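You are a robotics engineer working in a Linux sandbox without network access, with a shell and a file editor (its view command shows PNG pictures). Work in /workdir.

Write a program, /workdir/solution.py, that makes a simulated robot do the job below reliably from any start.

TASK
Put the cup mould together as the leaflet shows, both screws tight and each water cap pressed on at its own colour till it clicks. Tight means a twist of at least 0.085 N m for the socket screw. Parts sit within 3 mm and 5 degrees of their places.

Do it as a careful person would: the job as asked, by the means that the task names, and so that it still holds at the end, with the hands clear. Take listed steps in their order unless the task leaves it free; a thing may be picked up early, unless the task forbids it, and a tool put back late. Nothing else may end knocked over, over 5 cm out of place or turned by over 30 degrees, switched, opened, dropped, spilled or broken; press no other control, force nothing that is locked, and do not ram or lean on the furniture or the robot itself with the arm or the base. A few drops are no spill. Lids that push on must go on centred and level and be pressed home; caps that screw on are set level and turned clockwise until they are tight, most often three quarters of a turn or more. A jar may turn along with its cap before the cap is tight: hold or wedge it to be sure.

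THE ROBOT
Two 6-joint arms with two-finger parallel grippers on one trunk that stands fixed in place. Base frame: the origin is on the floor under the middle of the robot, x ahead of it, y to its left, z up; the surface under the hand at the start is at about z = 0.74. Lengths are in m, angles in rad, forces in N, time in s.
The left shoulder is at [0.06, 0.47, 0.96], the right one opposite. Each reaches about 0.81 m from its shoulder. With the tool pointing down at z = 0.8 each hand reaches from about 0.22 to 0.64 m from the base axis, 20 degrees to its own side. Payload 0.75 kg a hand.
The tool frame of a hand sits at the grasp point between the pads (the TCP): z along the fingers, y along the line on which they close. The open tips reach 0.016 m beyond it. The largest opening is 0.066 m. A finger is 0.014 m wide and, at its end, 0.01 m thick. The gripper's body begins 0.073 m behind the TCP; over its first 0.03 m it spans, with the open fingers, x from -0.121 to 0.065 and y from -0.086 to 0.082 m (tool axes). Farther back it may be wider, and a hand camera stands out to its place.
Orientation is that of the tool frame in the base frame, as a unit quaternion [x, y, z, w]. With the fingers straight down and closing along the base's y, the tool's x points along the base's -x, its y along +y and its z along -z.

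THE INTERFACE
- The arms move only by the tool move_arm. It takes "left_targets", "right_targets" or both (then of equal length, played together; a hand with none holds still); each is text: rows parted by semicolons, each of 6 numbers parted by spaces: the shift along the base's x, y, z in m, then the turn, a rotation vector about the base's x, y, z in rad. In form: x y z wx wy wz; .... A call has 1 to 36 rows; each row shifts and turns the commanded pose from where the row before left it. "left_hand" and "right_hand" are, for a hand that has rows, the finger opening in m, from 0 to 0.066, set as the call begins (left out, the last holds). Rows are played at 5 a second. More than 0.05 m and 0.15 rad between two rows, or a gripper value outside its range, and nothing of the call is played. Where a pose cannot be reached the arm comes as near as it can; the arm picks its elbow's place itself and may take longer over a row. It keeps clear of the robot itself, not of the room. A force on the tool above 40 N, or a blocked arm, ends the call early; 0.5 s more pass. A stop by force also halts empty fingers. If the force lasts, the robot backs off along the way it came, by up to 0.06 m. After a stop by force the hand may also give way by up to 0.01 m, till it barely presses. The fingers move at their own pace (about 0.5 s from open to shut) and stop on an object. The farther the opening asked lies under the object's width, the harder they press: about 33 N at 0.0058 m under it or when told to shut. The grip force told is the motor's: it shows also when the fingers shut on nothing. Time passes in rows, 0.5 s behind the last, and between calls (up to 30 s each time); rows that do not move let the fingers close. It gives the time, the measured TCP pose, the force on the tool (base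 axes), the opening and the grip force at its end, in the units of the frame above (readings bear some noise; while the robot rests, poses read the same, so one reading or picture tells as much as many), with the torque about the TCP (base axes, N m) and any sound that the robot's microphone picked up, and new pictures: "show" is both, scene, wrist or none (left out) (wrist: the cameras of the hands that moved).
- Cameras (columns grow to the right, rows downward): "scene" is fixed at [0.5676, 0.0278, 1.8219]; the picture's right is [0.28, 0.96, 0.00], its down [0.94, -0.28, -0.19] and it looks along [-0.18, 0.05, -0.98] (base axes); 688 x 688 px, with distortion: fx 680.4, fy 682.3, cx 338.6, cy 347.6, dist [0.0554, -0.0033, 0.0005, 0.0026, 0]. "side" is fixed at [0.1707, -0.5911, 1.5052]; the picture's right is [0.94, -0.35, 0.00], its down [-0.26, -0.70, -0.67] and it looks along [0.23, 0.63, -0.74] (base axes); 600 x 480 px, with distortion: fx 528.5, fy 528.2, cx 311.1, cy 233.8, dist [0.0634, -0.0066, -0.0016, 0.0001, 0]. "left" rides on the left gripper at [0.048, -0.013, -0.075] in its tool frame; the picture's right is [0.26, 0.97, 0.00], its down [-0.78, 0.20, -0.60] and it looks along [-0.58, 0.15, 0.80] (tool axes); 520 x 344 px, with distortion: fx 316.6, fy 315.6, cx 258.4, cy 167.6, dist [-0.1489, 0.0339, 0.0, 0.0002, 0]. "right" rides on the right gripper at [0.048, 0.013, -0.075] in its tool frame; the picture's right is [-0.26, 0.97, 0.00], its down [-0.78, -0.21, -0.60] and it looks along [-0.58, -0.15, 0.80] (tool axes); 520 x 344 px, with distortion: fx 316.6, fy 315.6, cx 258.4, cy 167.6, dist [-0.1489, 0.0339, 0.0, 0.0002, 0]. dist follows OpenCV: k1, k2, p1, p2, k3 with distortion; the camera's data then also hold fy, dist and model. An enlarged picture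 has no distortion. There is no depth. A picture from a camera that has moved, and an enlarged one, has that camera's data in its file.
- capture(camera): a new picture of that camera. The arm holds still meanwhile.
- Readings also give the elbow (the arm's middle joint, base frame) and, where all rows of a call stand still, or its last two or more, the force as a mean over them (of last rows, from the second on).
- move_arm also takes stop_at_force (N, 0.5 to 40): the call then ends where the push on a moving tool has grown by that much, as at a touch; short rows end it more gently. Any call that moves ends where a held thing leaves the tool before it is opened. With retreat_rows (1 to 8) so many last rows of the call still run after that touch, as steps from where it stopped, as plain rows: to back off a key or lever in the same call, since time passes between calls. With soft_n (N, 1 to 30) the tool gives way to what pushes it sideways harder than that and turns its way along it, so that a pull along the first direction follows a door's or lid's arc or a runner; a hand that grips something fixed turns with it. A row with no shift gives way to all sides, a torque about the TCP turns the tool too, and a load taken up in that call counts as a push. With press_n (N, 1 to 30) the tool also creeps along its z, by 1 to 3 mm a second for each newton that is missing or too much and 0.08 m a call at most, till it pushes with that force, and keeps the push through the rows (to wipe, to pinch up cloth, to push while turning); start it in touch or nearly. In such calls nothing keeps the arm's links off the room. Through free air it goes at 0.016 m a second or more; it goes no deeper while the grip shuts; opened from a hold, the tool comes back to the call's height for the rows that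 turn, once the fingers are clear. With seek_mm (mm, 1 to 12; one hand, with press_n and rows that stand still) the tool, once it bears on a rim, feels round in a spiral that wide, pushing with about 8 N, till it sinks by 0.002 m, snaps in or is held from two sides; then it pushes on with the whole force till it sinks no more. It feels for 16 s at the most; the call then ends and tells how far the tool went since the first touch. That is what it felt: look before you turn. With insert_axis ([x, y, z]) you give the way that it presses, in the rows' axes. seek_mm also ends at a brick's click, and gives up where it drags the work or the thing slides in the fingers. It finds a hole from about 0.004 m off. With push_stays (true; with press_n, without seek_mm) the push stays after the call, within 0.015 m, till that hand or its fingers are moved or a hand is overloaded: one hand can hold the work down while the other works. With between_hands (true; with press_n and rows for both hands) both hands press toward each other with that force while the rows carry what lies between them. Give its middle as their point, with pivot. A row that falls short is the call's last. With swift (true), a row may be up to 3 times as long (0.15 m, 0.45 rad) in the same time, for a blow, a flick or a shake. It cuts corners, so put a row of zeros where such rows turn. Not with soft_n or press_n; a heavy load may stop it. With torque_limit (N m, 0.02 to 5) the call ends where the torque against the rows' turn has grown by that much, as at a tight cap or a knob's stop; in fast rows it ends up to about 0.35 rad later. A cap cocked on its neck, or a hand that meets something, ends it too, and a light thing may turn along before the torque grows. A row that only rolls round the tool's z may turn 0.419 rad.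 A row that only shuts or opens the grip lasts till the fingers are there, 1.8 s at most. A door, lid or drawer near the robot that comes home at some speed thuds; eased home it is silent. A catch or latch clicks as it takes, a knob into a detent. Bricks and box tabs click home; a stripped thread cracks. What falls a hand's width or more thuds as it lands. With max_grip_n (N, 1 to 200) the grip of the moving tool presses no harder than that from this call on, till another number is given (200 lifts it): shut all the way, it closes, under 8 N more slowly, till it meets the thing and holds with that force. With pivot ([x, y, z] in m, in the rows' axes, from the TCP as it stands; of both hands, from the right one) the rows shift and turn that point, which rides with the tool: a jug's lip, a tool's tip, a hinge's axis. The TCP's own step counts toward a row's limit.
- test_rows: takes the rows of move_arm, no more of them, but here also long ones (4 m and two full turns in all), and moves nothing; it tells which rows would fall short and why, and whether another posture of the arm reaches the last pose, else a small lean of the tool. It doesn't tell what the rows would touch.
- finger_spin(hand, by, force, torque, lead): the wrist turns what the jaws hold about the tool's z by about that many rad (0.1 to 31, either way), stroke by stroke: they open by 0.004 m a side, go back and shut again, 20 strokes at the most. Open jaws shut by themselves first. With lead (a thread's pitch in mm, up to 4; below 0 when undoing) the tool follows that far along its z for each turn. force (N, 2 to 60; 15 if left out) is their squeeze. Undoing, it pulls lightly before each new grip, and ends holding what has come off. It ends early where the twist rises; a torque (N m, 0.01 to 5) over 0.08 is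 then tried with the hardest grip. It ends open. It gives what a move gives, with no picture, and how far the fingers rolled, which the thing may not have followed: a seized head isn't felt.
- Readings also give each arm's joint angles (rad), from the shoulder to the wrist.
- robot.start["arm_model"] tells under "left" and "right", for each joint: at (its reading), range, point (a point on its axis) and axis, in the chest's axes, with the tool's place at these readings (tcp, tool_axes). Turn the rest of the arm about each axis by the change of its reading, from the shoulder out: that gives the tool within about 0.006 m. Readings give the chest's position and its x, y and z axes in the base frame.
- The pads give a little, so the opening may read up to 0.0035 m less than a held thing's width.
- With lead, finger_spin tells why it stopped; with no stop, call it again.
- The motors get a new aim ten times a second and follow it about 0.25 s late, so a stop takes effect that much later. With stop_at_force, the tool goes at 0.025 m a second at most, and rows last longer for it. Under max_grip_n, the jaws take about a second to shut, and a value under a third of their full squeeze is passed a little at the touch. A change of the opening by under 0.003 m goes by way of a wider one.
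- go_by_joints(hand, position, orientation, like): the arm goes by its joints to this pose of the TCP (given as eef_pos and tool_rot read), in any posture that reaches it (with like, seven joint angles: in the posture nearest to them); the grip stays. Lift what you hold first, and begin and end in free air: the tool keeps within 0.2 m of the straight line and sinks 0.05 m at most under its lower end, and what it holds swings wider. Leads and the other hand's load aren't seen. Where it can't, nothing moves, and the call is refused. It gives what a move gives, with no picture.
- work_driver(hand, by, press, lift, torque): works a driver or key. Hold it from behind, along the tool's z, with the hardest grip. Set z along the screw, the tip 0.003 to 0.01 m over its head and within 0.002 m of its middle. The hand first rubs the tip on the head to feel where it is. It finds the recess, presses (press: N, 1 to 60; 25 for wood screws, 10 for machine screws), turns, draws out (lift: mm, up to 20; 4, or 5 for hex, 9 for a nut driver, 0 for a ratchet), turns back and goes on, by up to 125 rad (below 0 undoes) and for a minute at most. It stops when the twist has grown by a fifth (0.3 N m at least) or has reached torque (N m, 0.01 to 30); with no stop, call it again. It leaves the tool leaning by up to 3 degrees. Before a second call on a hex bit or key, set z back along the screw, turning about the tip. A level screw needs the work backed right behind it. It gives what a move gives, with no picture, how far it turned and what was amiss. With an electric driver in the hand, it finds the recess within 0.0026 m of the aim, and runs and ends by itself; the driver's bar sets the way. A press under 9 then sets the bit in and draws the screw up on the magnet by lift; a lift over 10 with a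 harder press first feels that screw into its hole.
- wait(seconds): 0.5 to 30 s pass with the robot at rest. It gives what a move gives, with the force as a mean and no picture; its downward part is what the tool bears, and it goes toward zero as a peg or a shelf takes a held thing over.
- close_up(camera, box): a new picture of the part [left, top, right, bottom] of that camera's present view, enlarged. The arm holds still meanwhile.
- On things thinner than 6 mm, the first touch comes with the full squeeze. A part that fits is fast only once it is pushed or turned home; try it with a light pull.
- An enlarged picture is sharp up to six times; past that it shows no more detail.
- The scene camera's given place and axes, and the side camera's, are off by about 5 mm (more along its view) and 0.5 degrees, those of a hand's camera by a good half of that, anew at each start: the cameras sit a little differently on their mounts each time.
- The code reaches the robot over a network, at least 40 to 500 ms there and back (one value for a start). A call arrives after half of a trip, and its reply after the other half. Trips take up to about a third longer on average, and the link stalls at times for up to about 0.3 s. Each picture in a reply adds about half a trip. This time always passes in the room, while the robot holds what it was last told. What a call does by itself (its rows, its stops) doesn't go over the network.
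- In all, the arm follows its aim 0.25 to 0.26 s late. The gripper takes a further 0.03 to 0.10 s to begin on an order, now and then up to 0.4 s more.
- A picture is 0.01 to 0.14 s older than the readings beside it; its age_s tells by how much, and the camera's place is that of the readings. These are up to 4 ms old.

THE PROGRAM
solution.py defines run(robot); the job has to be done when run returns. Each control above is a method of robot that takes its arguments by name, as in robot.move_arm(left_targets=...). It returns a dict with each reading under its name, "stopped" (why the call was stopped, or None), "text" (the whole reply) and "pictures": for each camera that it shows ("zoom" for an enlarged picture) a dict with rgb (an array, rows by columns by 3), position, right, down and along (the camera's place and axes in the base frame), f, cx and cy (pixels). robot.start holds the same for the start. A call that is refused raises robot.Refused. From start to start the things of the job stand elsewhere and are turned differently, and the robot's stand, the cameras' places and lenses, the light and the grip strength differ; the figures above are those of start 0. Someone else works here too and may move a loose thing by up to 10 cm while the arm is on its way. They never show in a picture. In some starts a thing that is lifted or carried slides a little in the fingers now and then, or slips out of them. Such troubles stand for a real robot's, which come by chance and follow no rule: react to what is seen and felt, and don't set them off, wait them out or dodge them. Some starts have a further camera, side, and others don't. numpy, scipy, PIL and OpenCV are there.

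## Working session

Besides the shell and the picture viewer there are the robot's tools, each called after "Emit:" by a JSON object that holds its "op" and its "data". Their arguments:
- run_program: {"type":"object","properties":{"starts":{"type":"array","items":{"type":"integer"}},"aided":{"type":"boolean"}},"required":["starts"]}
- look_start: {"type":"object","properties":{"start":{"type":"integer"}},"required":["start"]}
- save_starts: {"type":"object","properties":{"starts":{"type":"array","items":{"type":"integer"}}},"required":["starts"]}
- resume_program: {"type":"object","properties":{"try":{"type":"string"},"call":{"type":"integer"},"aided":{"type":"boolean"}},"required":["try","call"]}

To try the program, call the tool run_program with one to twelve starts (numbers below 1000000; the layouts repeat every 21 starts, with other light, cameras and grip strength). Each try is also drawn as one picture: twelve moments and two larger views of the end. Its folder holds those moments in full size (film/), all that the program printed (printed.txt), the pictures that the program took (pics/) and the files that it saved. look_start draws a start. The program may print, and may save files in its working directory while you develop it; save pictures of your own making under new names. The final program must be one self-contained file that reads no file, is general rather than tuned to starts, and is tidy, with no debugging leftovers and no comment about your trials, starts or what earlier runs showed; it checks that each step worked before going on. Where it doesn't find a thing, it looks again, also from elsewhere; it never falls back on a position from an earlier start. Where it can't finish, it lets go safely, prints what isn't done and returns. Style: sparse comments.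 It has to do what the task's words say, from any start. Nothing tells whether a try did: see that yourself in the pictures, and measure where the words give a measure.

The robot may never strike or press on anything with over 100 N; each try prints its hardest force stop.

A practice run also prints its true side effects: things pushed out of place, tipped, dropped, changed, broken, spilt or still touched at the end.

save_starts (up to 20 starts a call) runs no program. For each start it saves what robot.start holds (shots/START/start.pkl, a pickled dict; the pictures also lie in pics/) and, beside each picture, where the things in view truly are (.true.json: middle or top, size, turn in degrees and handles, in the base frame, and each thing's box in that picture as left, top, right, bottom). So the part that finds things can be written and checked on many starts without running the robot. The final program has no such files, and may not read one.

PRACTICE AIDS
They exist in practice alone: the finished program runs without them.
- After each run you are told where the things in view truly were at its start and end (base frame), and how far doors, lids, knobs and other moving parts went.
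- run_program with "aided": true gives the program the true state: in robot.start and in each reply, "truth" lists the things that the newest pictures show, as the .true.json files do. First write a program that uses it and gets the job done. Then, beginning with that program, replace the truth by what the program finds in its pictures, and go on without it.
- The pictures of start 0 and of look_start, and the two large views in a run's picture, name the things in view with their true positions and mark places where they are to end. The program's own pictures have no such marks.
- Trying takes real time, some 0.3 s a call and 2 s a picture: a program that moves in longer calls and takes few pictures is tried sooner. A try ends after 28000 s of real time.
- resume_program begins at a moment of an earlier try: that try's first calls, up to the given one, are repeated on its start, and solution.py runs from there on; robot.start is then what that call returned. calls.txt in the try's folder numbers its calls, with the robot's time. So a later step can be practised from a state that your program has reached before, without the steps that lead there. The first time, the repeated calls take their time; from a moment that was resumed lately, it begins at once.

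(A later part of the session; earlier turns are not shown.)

```bash
cd /workdir && dev/L 024_start20 | sed -n 638,760p | cut -c1-220 | head -130
```

```text
[558 p157 1390s 1261r 187c] screw right 22.0 [(np.float64(0.2), np.float64(1.31), 0.024, 0.055, 0.036, 0.0), (np.float64(1.5), np.float64(2.36), 0.024, 0.055, 0.025, 0.0)] [0.4888 0.0005 0.74 ] [ 0.4184 -0.0691 0.81 ] Tr
[560 p158 1395s 1264r 188c] locate 436 0.7 [ 0.8 0.1 -0.4 12.1 1.8 9.8] 3.6
[560 p158 1395s 1264r 188c] seen screw 0.71 [-0.5 0. -0. ]
[562 p159 1399s 1266r 188c] locate 373 0.79 [-0.7 0.4 -0. 3.5 -6. 1.9] 3.6
[562 p159 1399s 1266r 188c] seen screw 0.68 [ 0.4 0.1 -0. ]
[562 p159 1399s 1266r 188c] room 4.0 4.0 [0. 0. 0.]
[567 p159 1410s 1271r 188c] at grasp [ 0.6 0.3 0.3 18.9 -0.4 7.3]
[568 p159 1412s 1272r 188c] gripped 0.0082 32.4 [-0.1 0.9 0.2 17.5 -1.6 10. ]
[569 p159 1414s 1274r 188c] TEXT stopped in row 9 (right hand): the held thing left the tool; the commanded pose is now the measured one
[569 p159 1414s 1274r 188c] TROUBLE the right arm was stopped: stopped in row 9 (right hand): the held thing left the tool; the commanded pose is now the measured one
[573 p160 1424s 1280r 189c] locate 788 0.85 [ 2.5 -1.7 1.6 2.8 5.6 3.6] 3.6
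[573 p160 1424s 1280r 189c] still there red cap 0.7 1.0 [-1. 0.5]
[573 p160 1424s 1280r 189c] looking for ['screw']
[573 p160 1424s 1281r 190c] spots 8
[573 p160 1424s 1281r 190c] missing ['screw']
[582 p167 1436s 1294r 191c] still there collar 0.83 1.0 [ 0. -0.]
[582 p167 1436s 1294r 191c] still there blue cap 0.74 1.0 [0. 0.]
[582 p167 1436s 1294r 191c] still there red cap 0.74 1.0 [-0. 0.]
[582 p167 1436s 1294r 191c] still there bush 0.68 1.0 [ 0. -0.]
[582 p167 1436s 1294r 191c] looking for ['screw']
[582 p167 1436s 1308r 203c] spots 111
[582 p167 1436s 1309r 203c] missing ['screw']
[582 p167 1436s 1309r 204c] change [ 0.44 -0.152 0.74 ] 0.114
[582 p167 1436s 1309r 204c] change [ 0.78 -0.192 0.74 ] 0.099
[582 p167 1436s 1309r 204c] change [0.448 0.028 0.74 ] 0.084
[585 p168 1466s 1323r 207c] locate 368 0.84 [ 2.8 -1.7 0.7 -1.2 8.9 -0.3] 3.8
[588 p170 1474s 1328r 208c] locate 740 0.83 [ 1.5 -0. 1. 3.4 -2. 0.2] 3.6
[591 p172 1482s 1333r 208c] locate 789 0.81 [ 0.3 0.8 -0.1 2.5 0.8 0.4] 3.7
[592 p173 1482s 1348r 221c] postures [(0.11, 1.0, 0.1, 0.1), (0.11, 0.7, -0.7, 0.1), (0.09, 0.4, -0.3, -0.9), (0.07, -0.0, -0.8, -0.6), (0.07, -0.0, -0.8, -0.7)]
[592 p173 1482s 1348r 221c] NOTE examined screw False 0.11 [ 0.4472 -0.144 0.7443] [0.99 0.06 0.11]
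[592 p173 1482s 1350r 222c] NOTE examined screw False 0 [ 0.78 -0.192 0.752] [0. 0. 1.]
[595 p174 1516s 1369r 227c] locate 727 0.86 [-0. -3. -0.1 -2.4 2.1 -0. ] 3.8
[598 p176 1521s 1373r 227c] locate 719 0.83 [ 0.5 -2.7 0. -1.8 0.6 1.1] 3.8
[601 p178 1530s 1379r 228c] locate 807 0.8 [ 1.6 -0.7 -0.1 -2. 3.1 -2.6] 3.6
[602 p179 1530s 1401r 244c] postures [(0.37, 0.5, -0.9, 0.1), (0.37, 0.4, -0.9, 0.1), (0.36, 0.3, -0.9, 0.1), (0.36, 0.3, -0.9, 0.2), (0.36, 0.3, -0.9, 0.2)]
[602 p179 1530s 1401r 244c] NOTE examined screw False 0.37 [0.4415 0.0349 0.7537] [ 0.47 -0.87 0.13]
[602 p179 1530s 1404r 245c] TROUBLE no way to reach the screw
[606 p180 1556s 1415r 246c] locate 894 0.89 [ 0.8 1.4 1.2 0.8 3.1 -1. ] 3.6
[606 p180 1556s 1415r 246c] still there collar 0.79 1.0 [-0.2 -0.9]
[606 p180 1556s 1415r 246c] still there blue cap 0.0 0.0 [0. 0.]
[606 p180 1556s 1415r 246c] still there red cap 0.67 0.93 [-0.1 -1.8]
[606 p180 1556s 1415r 246c] looking for ['screw']
[606 p180 1556s 1419r 250c] spots 47
[606 p180 1556s 1419r 251c] missing ['screw']
[615 p187 1572s 1434r 251c] still there collar 0.84 1.0 [ 0. -0.]
[615 p187 1572s 1434r 251c] still there blue cap 0.74 1.0 [0. 0.]
[615 p187 1572s 1434r 251c] still there red cap 0.74 1.0 [-0. 0.]
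[615 p187 1572s 1434r 251c] still there bush 0.68 1.0 [ 0. -0.]
[615 p187 1572s 1434r 251c] looking for ['screw']
[615 p187 1572s 1445r 261c] spots 143
[615 p187 1572s 1446r 261c] found screw 0.45 [0.3807 0.0276 0.824 ] [0. 0. 1.]
[615 p187 1572s 1446r 261c] missing []
[615 p187 1572s 1446r 261c] change [ 0.44 -0.152 0.74 ] 0.117
[615 p187 1572s 1446r 261c] change [ 0.78 -0.196 0.74 ] 0.1
[615 p187 1572s 1446r 261c] change [0.448 0.028 0.74 ] 0.084
[618 p188 1600s 1459r 264c] locate 857 0.87 [ 1.2 -0.7 2.6 1.4 4.7 0.9] 3.7
[621 p190 1608s 1464r 264c] locate 649 0.79 [ 1.5 -0.2 0.4 2.7 8.5 3.1] 3.6
[624 p192 1614s 1469r 265c] locate 232 0.86 [ 1.6 1.3 -0.2 1.4 5.3 2.9] 3.7
[625 p193 1614s 1483r 277c] postures [(0.27, 0.0, 0.9, -0.4), (0.26, -0.1, 0.9, -0.4), (0.26, -0.0, -0.9, 0.4), (0.26, -0.9, -0.4, 0.1), (0.26, 0.0, 0.9, -0.4)]
[625 p193 1614s 1483r 277c] NOTE examined screw True 0.27 [0.3834 0.0364 0.8337] [ 0.04 0.93 -0.37]
[628 p194 1640s 1499r 280c] locate 363 0.87 [ 2.5 -1.3 1. -1.4 7.6 0.6] 3.7
[631 p196 1649s 1510r 281c] locate 729 0.82 [ 0.5 -0.1 0.4 2.5 0.1 1.6] 3.6
[634 p198 1656s 1515r 282c] locate 793 0.82 [-0.2 1.6 -0.1 3. 2.3 1.7] 3.7
[635 p199 1656s 1532r 296c] postures [(0.14, 0.7, -0.7, 0.1), (0.09, 0.4, -0.9, 0.1), (0.08, -0.6, 0.8, 0.1), (0.07, -0.3, 0.9, 0.1), (0.07, 0.1, -1.0, 0.1)]
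[635 p199 1656s 1532r 296c] NOTE examined screw False 0.14 [ 0.45 -0.139 0.7443] [ 0.66 -0.74 0.11]
[635 p199 1656s 1534r 298c] NOTE examined screw False 0 [ 0.78 -0.196 0.752] [0. 0. 1.]
[638 p200 1692s 1551r 302c] locate 727 0.87 [ 0.1 -2.6 -0. -2.4 1.5 -2. ] 3.7
[641 p202 1697s 1555r 302c] locate 719 0.82 [-0.1 -2.8 -0.2 -2. 0.8 1.2] 3.8
[644 p204 1705s 1560r 303c] locate 801 0.8 [ 1.3 -0.9 -0.2 -1.7 3.5 -2.7] 3.6
[645 p205 1705s 1575r 315c] postures [(0.28, -0.4, -0.8, -0.5), (0.26, 0.3, -0.9, 0.2), (0.26, 0.4, -0.9, 0.2), (0.26, 0.4, -0.9, 0.2), (0.25, 0.4, -0.9, 0.1)]
[645 p205 1705s 1575r 315c] NOTE examined screw False 0.28 [0.4491 0.0354 0.7605] [-0.38 -0.79 -0.48]
[647 p206 1728s 1585r 318c] locate 704 0.84 [ 0.4 -2.5 -0.2 -2.2 1.3 -0.1] 3.7
[650 p208 1733s 1589r 319c] locate 720 0.81 [-0.1 -1.9 -0.3 -0.8 0.6 1.1] 3.7
[653 p210 1741s 1593r 320c] locate 829 0.81 [ 2. -0.7 -0.2 -2. 5.2 -2.5] 3.6
[654 p211 1741s 1615r 336c] postures [(0.3, 0.9, 0.4, 0.1), (0.26, -0.3, -0.8, -0.4), (0.26, 0.2, 0.9, 0.4), (0.26, 0.4, -0.9, 0.2), (0.26, 0.9, 0.4, 0.1)]
[654 p211 1741s 1615r 336c] NOTE examined screw False 0.3 [0.4338 0.0312 0.7563] [0.92 0.37 0.11]
[656 p212 1766s 1624r 337c] locate 784 0.89 [ 0.7 0.8 1.2 3.3 2.7 -0.9] 3.7
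[656 p212 1766s 1624r 337c] still there blue cap 0.71 1.0 [ 0.3 -2. ]
[656 p212 1766s 1624r 337c] still there red cap 0.7 1.0 [-0.2 -1.2]
[656 p212 1766s 1624r 337c] looking for ['screw']
[656 p212 1766s 1629r 341c] spots 52
[656 p212 1766s 1629r 341c] missing ['screw']
[658 p213 1779s 1634r 342c] locate 702 0.85 [ 1.1 -0.2 -0.5 -2.7 3.5 -1.4] 3.6
[658 p213 1779s 1634r 342c] still there red cap 0.0 0.0 [0. 0.]
[658 p213 1779s 1634r 342c] still there bush 0.0 0.0 [0. 0.]
[658 p213 1779s 1634r 342c] looking for ['screw']
[658 p213 1779s 1639r 346c] spots 51
[658 p213 1779s 1640r 347c] found screw 0.43 [0.4582 0.039 0.7549] [-0.96 -0.25 0.11]
[658 p213 1779s 1640r 347c] missing []
[660 p214 1792s 1648r 350c] locate 732 0.84 [ 0.1 -2. -1.3 -0.8 3.2 -0.5] 3.7
[663 p216 1797s 1651r 351c] locate 707 0.84 [ 0.1 -2.1 -0.2 -1.1 0.2 -0.5] 3.7
[666 p218 1805s 1656r 351c] locate 807 0.82 [ 1.6 -0.1 0. -2.1 3.1 -2.2] 3.6
[667 p219 1805s 1673r 367c] postures [(0.28, 0.8, 0.5, 0.1), (0.28, -0.1, -0.9, -0.4), (0.26, 0.4, -0.9, 0.2), (0.26, 1.0, 0.2, 0.1), (0.26, -0.1, -0.9, -0.4)]
[667 p219 1805s 1673r 367c] NOTE examined screw True 0.28 [0.4352 0.0285 0.7563] [0.83 0.55 0.11]
[669 p220 1827s 1682r 367c] locate 86 0.82 [-0.1 0.1 -0.2 0.1 -0.3 0.3] 3.7
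[669 p220 1827s 1682r 367c] looking for ['screw']
[669 p220 1827s 1690r 374c] spots 67
[669 p220 1827s 1691r 374c] missing ['screw']
[671 p221 1839s 1696r 375c] locate 303 0.93 [-1.7 0.7 2.6 1.2 2.5 0.2] 3.7
[671 p221 1839s 1696r 375c] looking for ['screw']
[671 p221 1839s 1703r 381c] spots 54
[671 p221 1839s 1703r 381c] missing ['screw']
[673 p222 1849s 1708r 382c] locate 264 0.93 [ 2. -0.2 1.2 -0.8 2.8 1.5] 3.6
[673 p222 1849s 1708r 382c] looking for ['screw']
[673 p222 1849s 1715r 387c] spots 48
[673 p222 1849s 1716r 388c] found screw 0.49 [ 0.4367 -0.1116 0.7549] [-0.51 -0.85 0.11]
[673 p222 1849s 1716r 388c] missing []
[678 p223 1880s 1733r 392c] locate 507 0.85 [ 2.3 -1.3 0.2 -0.9 5.9 0.6] 3.8
[681 p225 1890s 1738r 393c] locate 822 0.82 [-0.6 0.4 -0.3 2.8 1.7 0.3] 3.6
[684 p227 1896s 1742r 393c] locate 763 0.81 [-0.2 1.1 -0.3 1.2 1.3 -0.2] 3.6
[685 p228 1896s 1758r 405c] postures [(0.23, -0.7, 0.3, 0.7), (0.22, -0.5, 0.3, 0.8), (0.22, -0.1, -1.0, 0.1), (0.21, 0.5, -0.8, 0.1), (0.19, -0.1, -0.7, -0.7)]
[685 p228 1896s 1758r 405c] NOTE examined screw True 0.23 [ 0.441 -0.1311 0.7604] [-0.66 0.3 0.69]
[687 p229 1915s 1764r 405c] locate 222 0.9 [-0.3 0. -0.1 -2.4 -1. -0.4] 3.6
[687 p229 1915s 1764r 405c] looking for ['screw']
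[687 p229 1915s 1769r 410c] spots 48
[687 p229 1915s 1770r 410c] missing ['screw']
[689 p230 1924s 1774r 411c] locate 272 0.91 [ 1.1 -0.4 0.1 -0.3 -1.8 0.2] 3.6
[689 p230 1924s 1774r 411c] looking for ['screw']
[689 p230 1924s 1779r 415c] spots 47
[689 p230 1924s 1779r 415c] missing ['screw']
[691 p230 1943s 1785r 415c] TEXT right hand out of reach, approached as far as the arm can: row 21 (row 21: the arm would meet the robot's body; short by 0.007 m and 0.105 rad)
[691 p230 1943s 1785r 415c] TROUBLE the right arm was stopped: out of reach
[696 p231 1963s 1793r 416c] locate 874 0.87 [ 1.3 -0.3 1.6 4.4 3.9 -0.3] 3.6
```

```bash
cd /workdir && cat src/arm.py
```

```text
OPEN = 0.066
PINCH = np.array([0.0041, 0, 0.0125])
TRAVEL = TABLE + 0.185
REACH = 0.596
STAND = (0.17, 0.825)
LOWEST = np.array([-3.0, -1.6, 0.48, -3.0, 0.22, -3.0])
HIGHEST = np.array([3.0, 1.21, 3.0, 3.0, 2.15, 3.0])
BAND = np.array([1.8, 12.5, 6.5, 2.2, 2.8, 3.0]) * 1e-3
GIVE = np.array([0, 2.1, 1.9, 14, 7.7, 0]) * 1e-3
JERK = np.array([0.8, 2.0, 2.2, 0.9, 1.7, 1.0]) * 1e-3
TICK = 1.534e-3
LOCAL = np.array([0.0005] * 3 + [0.0012] * 3)
ERRORS = np.r_[0.02, 0.012, 0.012, 0.06, 0.04, 0.04, [0.007] * 3, [0.002] * 3, LOCAL]


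class Trouble(Exception):
    """A step did not work."""


def lever(r):
    """Carries a small motion, shift and turn, over to a point r away."""
    return np.block([[np.eye(3), np.cross(np.eye(3), r).T], [np.zeros((3, 3)), np.eye(3)]])


def raised(T, height):
    return pose(p=height * UP) @ T


def backed(T, distance):
    return T @ pose(p=-distance * UP)


def spaced(length):
    return np.linspace(0, length, 1 + int(np.ceil(length / 0.015)))


def straight(A, B, step):
    x = small_motion(B @ inv(A), A[:3, 3])
    n = 1 + int(max(np.linalg.norm(x[:3]) / step, np.linalg.norm(x[3:]) / 0.11))
    return [motion(x * k / n, A[:3, 3]) @ A for k in range(1, n + 1)]


class Arm:
    """One arm. It learns its joints' friction from the readings, and where the hand truly is from pictures."""

    def __init__(self, robot, side):
        self.robot, self.side, self.reading = robot, side, robot.start
        self.load = self.hold = self.grip = self.shown = None
        self.push, self.opening, self.retreat, self.clicks, self.mishaps = 0.0, OPEN, (0, 0), 0, Counter()
        self.aim = fk(side, self.q + 0.7 * self.sag(self.q))
        self.band = BAND.copy()
        self.friction_cov = np.array([np.diag([0.004, b / 5]) ** 2 for b in BAND])
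        self.errors, self.cov = np.zeros(18), np.diag(ERRORS ** 2)
        told = pose(Rotation.from_quat(self.read("tool_rot")).as_matrix(), self.read("eef_pos"))
        self.mount = inv(told) @ View(robot.start["pictures"][side]).T

    def read(self, name):
        return self.reading[f"{self.side}_{name}"]

    @property
    def q(self):
        return np.delete(self.read("joint angles"), 2) * JOINT_SIGN[self.side]

    @property
    def width(self):
        return self.read("gripper_width")

    def holds(self, kind):
        return self.load is not None and self.load.kind == kind

    def sag(self, q):
        """How far each joint's aim must lead to bear the weight of the arm and its load, and to push down."""
        T, points, axes = chain(self.side, q)
        load = (MASS.get(self.load.kind, 0) if self.load else 0) - self.push / 9.81
        masses = ((0.8, points[1:3].mean(0), 1), (0.7, points[2:4].mean(0), 2), (1.2, apply(T, -0.12 * UP), 5),
                  (load, apply(T, PINCH), 5))
        return GIVE * sum(9.81 * m * (np.cross(at - points, UP) * axes).sum(1) * (np.arange(6) <= last)
                          for m, at, last in masses)

    def tool(self, q=None):
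        e = self.errors
        T = motion(e[6:12], SHOULDER[self.side]) @ fk(self.side, (self.q if q is None else q) + e[:6])
        return motion(e[12:], T[:3, 3]) @ T

    def held(self):
        return self.tool() @ self.grip

    def nominal(self, T):
        T = T.copy()
        T[..., :3, 3] -= self.errors[12:15]
        T[..., :3, :3] = rot(-self.errors[15:]) @ T[..., :3, :3]
        return inv(motion(self.errors[6:12], SHOULDER[self.side])) @ T

    def joints(self, T):
        return ik(self.side, self.nominal(T)) - self.errors[:6]

    def meets_body(self, T):
        """Whether the hand comes near the robot's stand or the arm's own foot."""
        T, foot = self.nominal(T), SHOULDER[self.side]
        meets, near = np.array(np.linalg.norm(wrist(self.side, T)[..., :2], axis=-1) < 0.2), T[..., 0, 3] < 0.41
        x, y, z = np.moveaxis(apply_each(T[near], hand_points(self.side, OPEN, 30)).astype(np.float32), -1, 0)
        stand = np.hypot(np.maximum(x - STAND[0], 0), np.maximum(z - STAND[1], 0)) < 0.032
        meets[near] |= (stand | (np.hypot(x - foot[0], y - foot[1]) < 0.125)).any(-1)
        return meets

    def reaches(self, T):
        q = self.joints(T)
        fit = np.array(((q > LOWEST) & (q < HIGHEST)).all(-1) & (q[..., 2] + self.errors[2] > LOWEST[2]))
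        fit[fit] = ~self.meets_body(T[fit])
        return fit

    def slopes(self, q, point):
        """How the hand moves at the point with each of the hidden errors."""
        to_point = lever(point - fk(self.side, q)[:3, 3])
        return np.hstack([to_point @ jacobian(self.side, q), lever(point - SHOULDER[self.side]), to_point])

    def learn(self, q, point, x, C):
        """Takes in that the hand was seen x, with covariance C, away from where it was thought to be."""
        H = self.slopes(q, point)
        gain = self.cov @ H.T @ np.linalg.inv(H @ self.cov @ H.T + C)
        self.errors = self.errors + gain @ x
        self.cov = self.cov - gain @ H @ self.cov

    def forget(self, before, after):
        keep = np.r_[np.ones(12), np.full(6, np.exp(-np.linalg.norm(after - before) / 0.5))]
        self.errors, self.cov = self.errors * keep, self.cov * np.outer(keep, keep)
        J = jacobian(self.side, after) * (after != before) * 0.3 * TICK
        self.cov[12:, 12:] += np.diag((1 - keep[12:] ** 2) * LOCAL ** 2) + J @ J.T

    def call(self, control, **arguments):
        before = self.q
        self.reading = control(**arguments)
        self.clicks += bool(re.search("heard.*(click|snap)", self.reading["text"]))
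        self.forget(before, self.q)

    def lose_aim(self):
        """A stop sets the aim to the measured pose, from which the arm sinks as far as friction lets it."""
        self.push = 0.0
        sag = self.sag(self.q)
        self.aim = fk(self.side, self.q + sag - np.clip(sag, -self.band, self.band))
        self.friction_cov[:, 0, 0] = (2 * BAND + 0.005) ** 2

    def play(self, aims, opening=None, **options):
        rows = []
        for T in aims:
            x = small_motion(T @ inv(self.aim), self.aim[:3, 3])
            n = 1 + int(max(np.linalg.norm(x[:3]) / 0.049, np.linalg.norm(x[3:]) / 0.148))
            rows += [" ".join(f"{v:.7f}" for v in x / n)] * n
            self.aim = T
        if opening is not None:
            options[f"{self.side}_hand"] = float(np.clip(opening, 0, OPEN))
        for i in range(0, len(rows), 36):
            self.call(self.robot.move_arm, **{f"{self.side}_targets": ";".join(rows[i:i + 36])}, **options)
            if self.reading["stopped"] or "out of reach" in self.reading["text"]:
                self.lose_aim()
                raise Trouble(f"the {self.side} arm was stopped: {self.reading['stopped'] or 'out of reach'}")

    def follow(self, path, opening=None, free=True, push=0.0, **options):
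        """Goes through these joint angles, each joint's aim leading by what its friction takes, and eases to rest."""
        start = last = self.q
        aims = [ik(self.side, self.aim)]
        command, way = aims[0] - self.sag(start), np.zeros(6)
        self.push = push
        for q in path:
            moves = np.abs(q - last) > 0.3 * TICK
            way = np.where(moves, np.sign(q - last), way)
            last = np.where(moves, q, last)
            command = np.where(moves, q + way * self.band, command)
            aims.append(command + self.sag(last))
        while np.abs(aims[-1] - aims[-2]).max() > 0.004:
            aims.insert(-1, (aims[-1] + aims[-2]) / 2)
        self.play([fk(self.side, q) for q in aims[1:] + aims[-1:]], opening, **options)
        LOG.append((self.side, free, start, last, way, command, self.q, self.band.copy(), len(path)))  #D
        if free and not push:
            self.learn_friction(command - self.q - way * self.band, way, np.linalg.norm(last - start))

    def learn_friction(self, misses, way, distance):
        command = ik(self.side, self.aim)
        for j, P in enumerate(self.friction_cov):
            P += np.diag([0.003, 0.05 * BAND[j]]) ** 2 * (0.01 + min(distance, 1.5))
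            if way[j]:
                h = np.array([1, way[j]])
                gain = P @ h / (h @ P @ h + JERK[j] ** 2)
                command[j] -= gain[0] * misses[j]
                self.band[j] = np.clip(self.band[j] + gain[1] * misses[j], 0.5 * BAND[j], 1.7 * BAND[j])
                P -= np.outer(gain, h @ P)
        self.aim = fk(self.side, command)

    def go(self, poses, opening=None, free=True, **options):
        self.follow([self.joints(T) for T in poses], opening, free, **options)

    def line(self, T, step=0.02, opening=None, free=True, **options):
        self.go(straight(self.tool(), T, step), opening, free, **options)

    def rub(self, point, push, radius, shift=np.zeros(3)):
        """Pushes down while the point slides by shift and circles. Shoulder and elbow keep their aims."""
        joints = [0, 3, 4, 5]
        J = self.slopes(self.q, point)[:, joints] * np.array([1, 1, 0.3, 0.05, 0.05, 0.08])[:, None]
        steps = np.zeros((6, 3))
        steps[joints] = np.linalg.pinv(J)[:, :3]
        sizes = np.r_[0, 0, 0.5, [1] * 9, 0.5, 0] if radius else np.zeros(3)
        places = [shift * min(1, k / 3) + radius * size * rz(k * np.pi / 4)[:, 0] for k, size in enumerate(sizes)]
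        self.follow([self.q + steps @ p for p in places], free=False, push=push)

    def slant(self, point):
        """How the point moves, for each unit that it rises, when the shoulder alone moves."""
        way = self.slopes(self.q, point)[:3, 1]
        return way / way[2]

    def dip(self, point, depth):
        """Lowers the point by the shoulder alone, so that the other joints add no scatter."""
        step = -depth / self.slopes(self.q, point)[2, 1] * np.eye(6)[1]
        self.follow([self.q + k * step for k in (0.5, 1)], free=False)

    def relax(self, opening=None):
        self.push = 0.0
        self.play([fk(self.side, self.q + self.sag(self.q))] * 2, opening)

    def set_fingers(self, opening, **options):
        self.play([self.aim] * 2, opening, **options)

    def settle(self, T, point, slack, tries):
        """Brings the hand to T, within slack at the point, by as few joints as will do: each adds its own scatter."""
        for attempt in range(tries + 1):
            error = small_motion(T @ inv(self.tool()), point) / slack
            if np.linalg.norm(error) < 1 or attempt == tries:
                return np.linalg.norm(error) < 1
            J = self.slopes(self.q, point)[:, :6] / slack[:, None]
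            options = []
            for joints in (list(c) for n in range(1, 7) for c in combinations(range(6), n)):
                step = np.zeros(6)
                step[joints] = np.linalg.lstsq(J[:, joints], error, rcond=None)[0]
                options.append((((error - J @ step) ** 2).sum() + ((J * JERK)[:, joints] ** 2).sum(), step))
            self.follow([self.q + min(options, key=first)[1]])

    def polar(self, T):
        """The wrist's bearing and distance from the shoulder, the tool's height, its heading off that bearing, its lean."""
        x, y, _ = wrist(self.side, T)
        bearing, heading = np.arctan2(y, x), np.arctan2(-T[0, 1], T[1, 1])
        lean = np.arctan2(T[:3, 2] @ rz(heading)[:, 0], -T[2, 2])
        roll = ik(self.side, T)[5]
        return np.array([bearing, np.hypot(x, y), T[2, 3], wrap(heading - bearing + roll) - roll, lean])

    def from_polar(self, c):
        R = tool_rot(c[0] + c[3], c[4])
        return pose(R, [*(SHOULDER[self.side] + c[1] * rz(c[0])[:, 0] + HAND * R[:, 2])[:2], c[2]])

    def ascent(self, T, height):
        """Poses from T straight up by height, drawn in where that is out of reach."""
        poses = np.array([raised(T, z) for z in spaced(max(height, 0))])
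        W = wrist(self.side, self.nominal(poses))
        out, most = np.hypot(W[:, 0], W[:, 1]), np.clip(np.linalg.norm(W[0]), REACH, REACH + 0.002)
        poses[:, :2, 3] -= W[:, :2] * np.maximum(1 - np.sqrt(most ** 2 - W[:, 2] ** 2) / out, 0)[:, None]
        return list(poses)

    def way_up(self, T, lift=0.0, back=0.0):
        """Poses from T up by lift, back along the fingers, and on up to travelling height."""
        way = self.ascent(T, lift)
        way += [backed(way[-1], d) for d in spaced(back)[1:]]
        return way + self.ascent(way[-1], TRAVEL + 0.035 * self.holds("key") - way[-1][2, 3])[1:]

    def sweep(self, *stations):
        poses = []
        for a, b in zip(stations, stations[1:]):
            d = np.abs(b - a)
            n = 1 + int(max(np.hypot(0.7 * d[0], np.hypot(d[1], d[2])) / 0.04, (d[0] + d[3] + d[4]) / 0.13))
            poses += [self.from_polar(a + (b - a) * k / n) for k in range(1, n + 1)]
        return poses

    def folded(self, bearing):
        """A resting pose near the shoulder; the bearing counts outward."""
        bearing *= np.sign(SHOULDER[self.side][1])
        return pose(tool_rot(bearing), SHOULDER[self.side] + rz(bearing) @ (0.26, 0, 0.02))

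    def shadow(self, T, eye):
        """The share of the table that the arm, with its hand at T, hides from the eye."""
        joints = chain(self.side, ik(self.side, T))[1]
        P = np.vstack([np.linspace(a, b, 8) for a, b in zip(joints[1:4], [*joints[2:4], T[:3, 3]])])
        rays = grid((X, 0.24, 0.02), (Y, 0.5, 0.02)) + (0.48, 0, TABLE) - eye
        misses = np.linalg.norm(np.cross(rays[:, None], P - eye), axis=2).min(1) / np.linalg.norm(rays, axis=1)
        return np.mean(misses < 0.07)

    def view(self):
        view = View(self.robot.capture(camera=self.side)["pictures"][self.side])
        view.q, view.told = self.q, view.T
        view.T = self.tool() @ self.mount
        snapshot(self)  #D
        return view

    def enlarge(self, view, point, width):
        """An enlarged picture, about that wide at the point, of the view just taken."""
        extent = np.array([view.w, view.h]) * np.clip(width / pixel_size(view, point) / view.w, 1 / 6, 1)
        corner = np.clip(view.project(point) - extent / 2, 0, (view.w, view.h) - extent)
        box = [int(b) for b in (*corner, *(corner + extent))]
        near = View(self.robot.close_up(camera=self.side, box=box)["pictures"]["zoom"])
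        near.T = view.T @ inv(view.told) @ near.T
        return near

    def own_fingers(self, q=None):
        return fingers(self.width, 1.0), self.tool(q)

    def calibrate_mount(self, views):
        """Finds where the camera truly sits on the hand from the open fingers in its pictures."""
        shape, here = fingers(self.width), np.eye(4)
        shifts, found = grid(*[(e, 0.011, 0.001) for e in np.eye(3)]), []
        for view in views:
            view.T = self.mount
        E = outline(views[0], shape, here)
        start = shifts[sum(shift_scores(view, E, here, shifts, 3) for view in views).argmax()]
        for view in views:
            D = align(view, [(shape, here)], [], self.mount[:3, 3], [0.003] * 3 + [0.005] * 3, start=np.r_[start, 0, 0, 0])[0]
            found.append(small_motion(D, self.mount[:3, 3]))
        self.mount = inv(motion(np.median(found, 0), self.mount[:3, 3])) @ self.mount

    def lost_load(self):
        return self.width < self.hold.width - 0.0055

    def feel_load(self):
        if self.lost_load():
            raise Trouble(f"the {self.load.kind} has slipped from the fingers")

    def check_grip(self, view):
        """Measures how the part sits in the fingers; if it shows worse than before, it may have slid."""
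        self.feel_load()
        thing, tool = self.load, self.tool()
        held, pinch, across = tool @ self.grip, apply(tool, PINCH), tool[:3, 1]
        up = held[:3, 2]
        ahead = np.cross(across, up)
        shifts = [0.0008 * ahead, 0.0001 * across, 0.0006 * up]
        turns = [0.002 * ahead, 0.015 * across, (1e-6 if thing.round else 0.003) * up]
        spread = np.array([np.r_[s, 0, 0, 0] for s in shifts] + [np.r_[0, 0, 0, t] for t in turns]).T

        def fit(reaches, rise=0.0, tilt=0.0):
            T = motion(np.r_[rise * up, tilt * across], pinch) @ held
            D, share, _ = align(view, [(thing.solids, T)], [self.own_fingers()], pinch, spread, reaches, spacing=2.0)
            return share, D @ T

        share, T = fit((3, 2, 2))
        if share < min(self.shown - 0.06, 0.8) or share < 0.55:
            starts = [(rise, 0) for rise in np.arange(0.006, -0.02, -0.003)] + [(0, tilt) for tilt in (-0.14, -0.07, 0.07, 0.14)]
            other = max((fit((8, 6, 4, 3, 2, 2), *start) for start in starts), key=first)
            log("   wide", round(share, 2), round(other[0], 2), (small_motion(other[1] @ inv(held), pinch) * 1e3).round(1))  #D
            if other[0] > share + 0.06:
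                share, T = other
        thing.T, self.grip, self.shown = T, inv(tool) @ T, share
        x = small_motion(inv(self.first_grip) @ self.grip, np.zeros(3))  #D
        log("   in hand", round(share, 2), (x[:3] * 1e3).round(2), np.degrees(x[3:]).round(2))  #D

    def locate(self, view, bodies, hiding=(), doubt=0.0):
        """Finds the hand from where known things show in its picture; doubt is how well they are known."""
        view.T = self.tool(view.q) @ self.mount
        eye, hiding = view.T[:3, 3], [self.own_fingers(view.q), *hiding]
        E = scene_outline(view, bodies, hiding, 7)
        if len(E) < 40:
            return 0.0
        H = self.slopes(view.q, eye)
        prior = 4 * H @ self.cov @ H.T + np.diag([(doubt + 0.0004) ** 2] * 3 + [0.001 ** 2] * 3)
        shift, turn = (np.sqrt(np.trace(prior[k, k]) / 3) for k in (slice(3), slice(3, 6)))
        reach = min(0.04, 1.5 * (shift + 0.2 * turn))
        start, reaches = np.zeros(6), (8, 6, 4, 3, 2, 2)
        if reach > 0.005:
            right, down, along = view.T[:3, :3].T
            shifts = grid((right, reach, 0.003), (down, reach, 0.003), (along, reach / 2, 0.007))
            fits = []
            for spin in grid((along, min(0.11, 1.5 * turn), 0.035)):
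                scores = shift_scores(view, E, motion(np.r_[0, 0, 0, spin], eye), shifts, 6)
                fits.append((scores.max(), np.r_[shifts[scores.argmax()], spin]))
            start, reaches = max(fits, key=first)[1], (14, 12, 10, *reaches)
            prior += np.diag([0.003 ** 2] * 3 + [0.015 ** 2] * 3)
        D, share, C = align(view, bodies, hiding, eye, np.linalg.cholesky(prior), reaches, start)
        x = small_motion(inv(D), eye)
        log("   locate", len(E), round(share, 2), (small_motion(inv(D), self.tool(view.q)[:3, 3]) * 1e3).round(1), round(reach * 1e3, 1))  #D
        if share > 0.55:
            self.learn(view.q, eye, x, C + np.diag([doubt ** 2 + 1e-9] * 3 + [(2 * doubt) ** 2 + 1e-8] * 3))
            view.T = self.tool(view.q) @ self.mount
        return share
```

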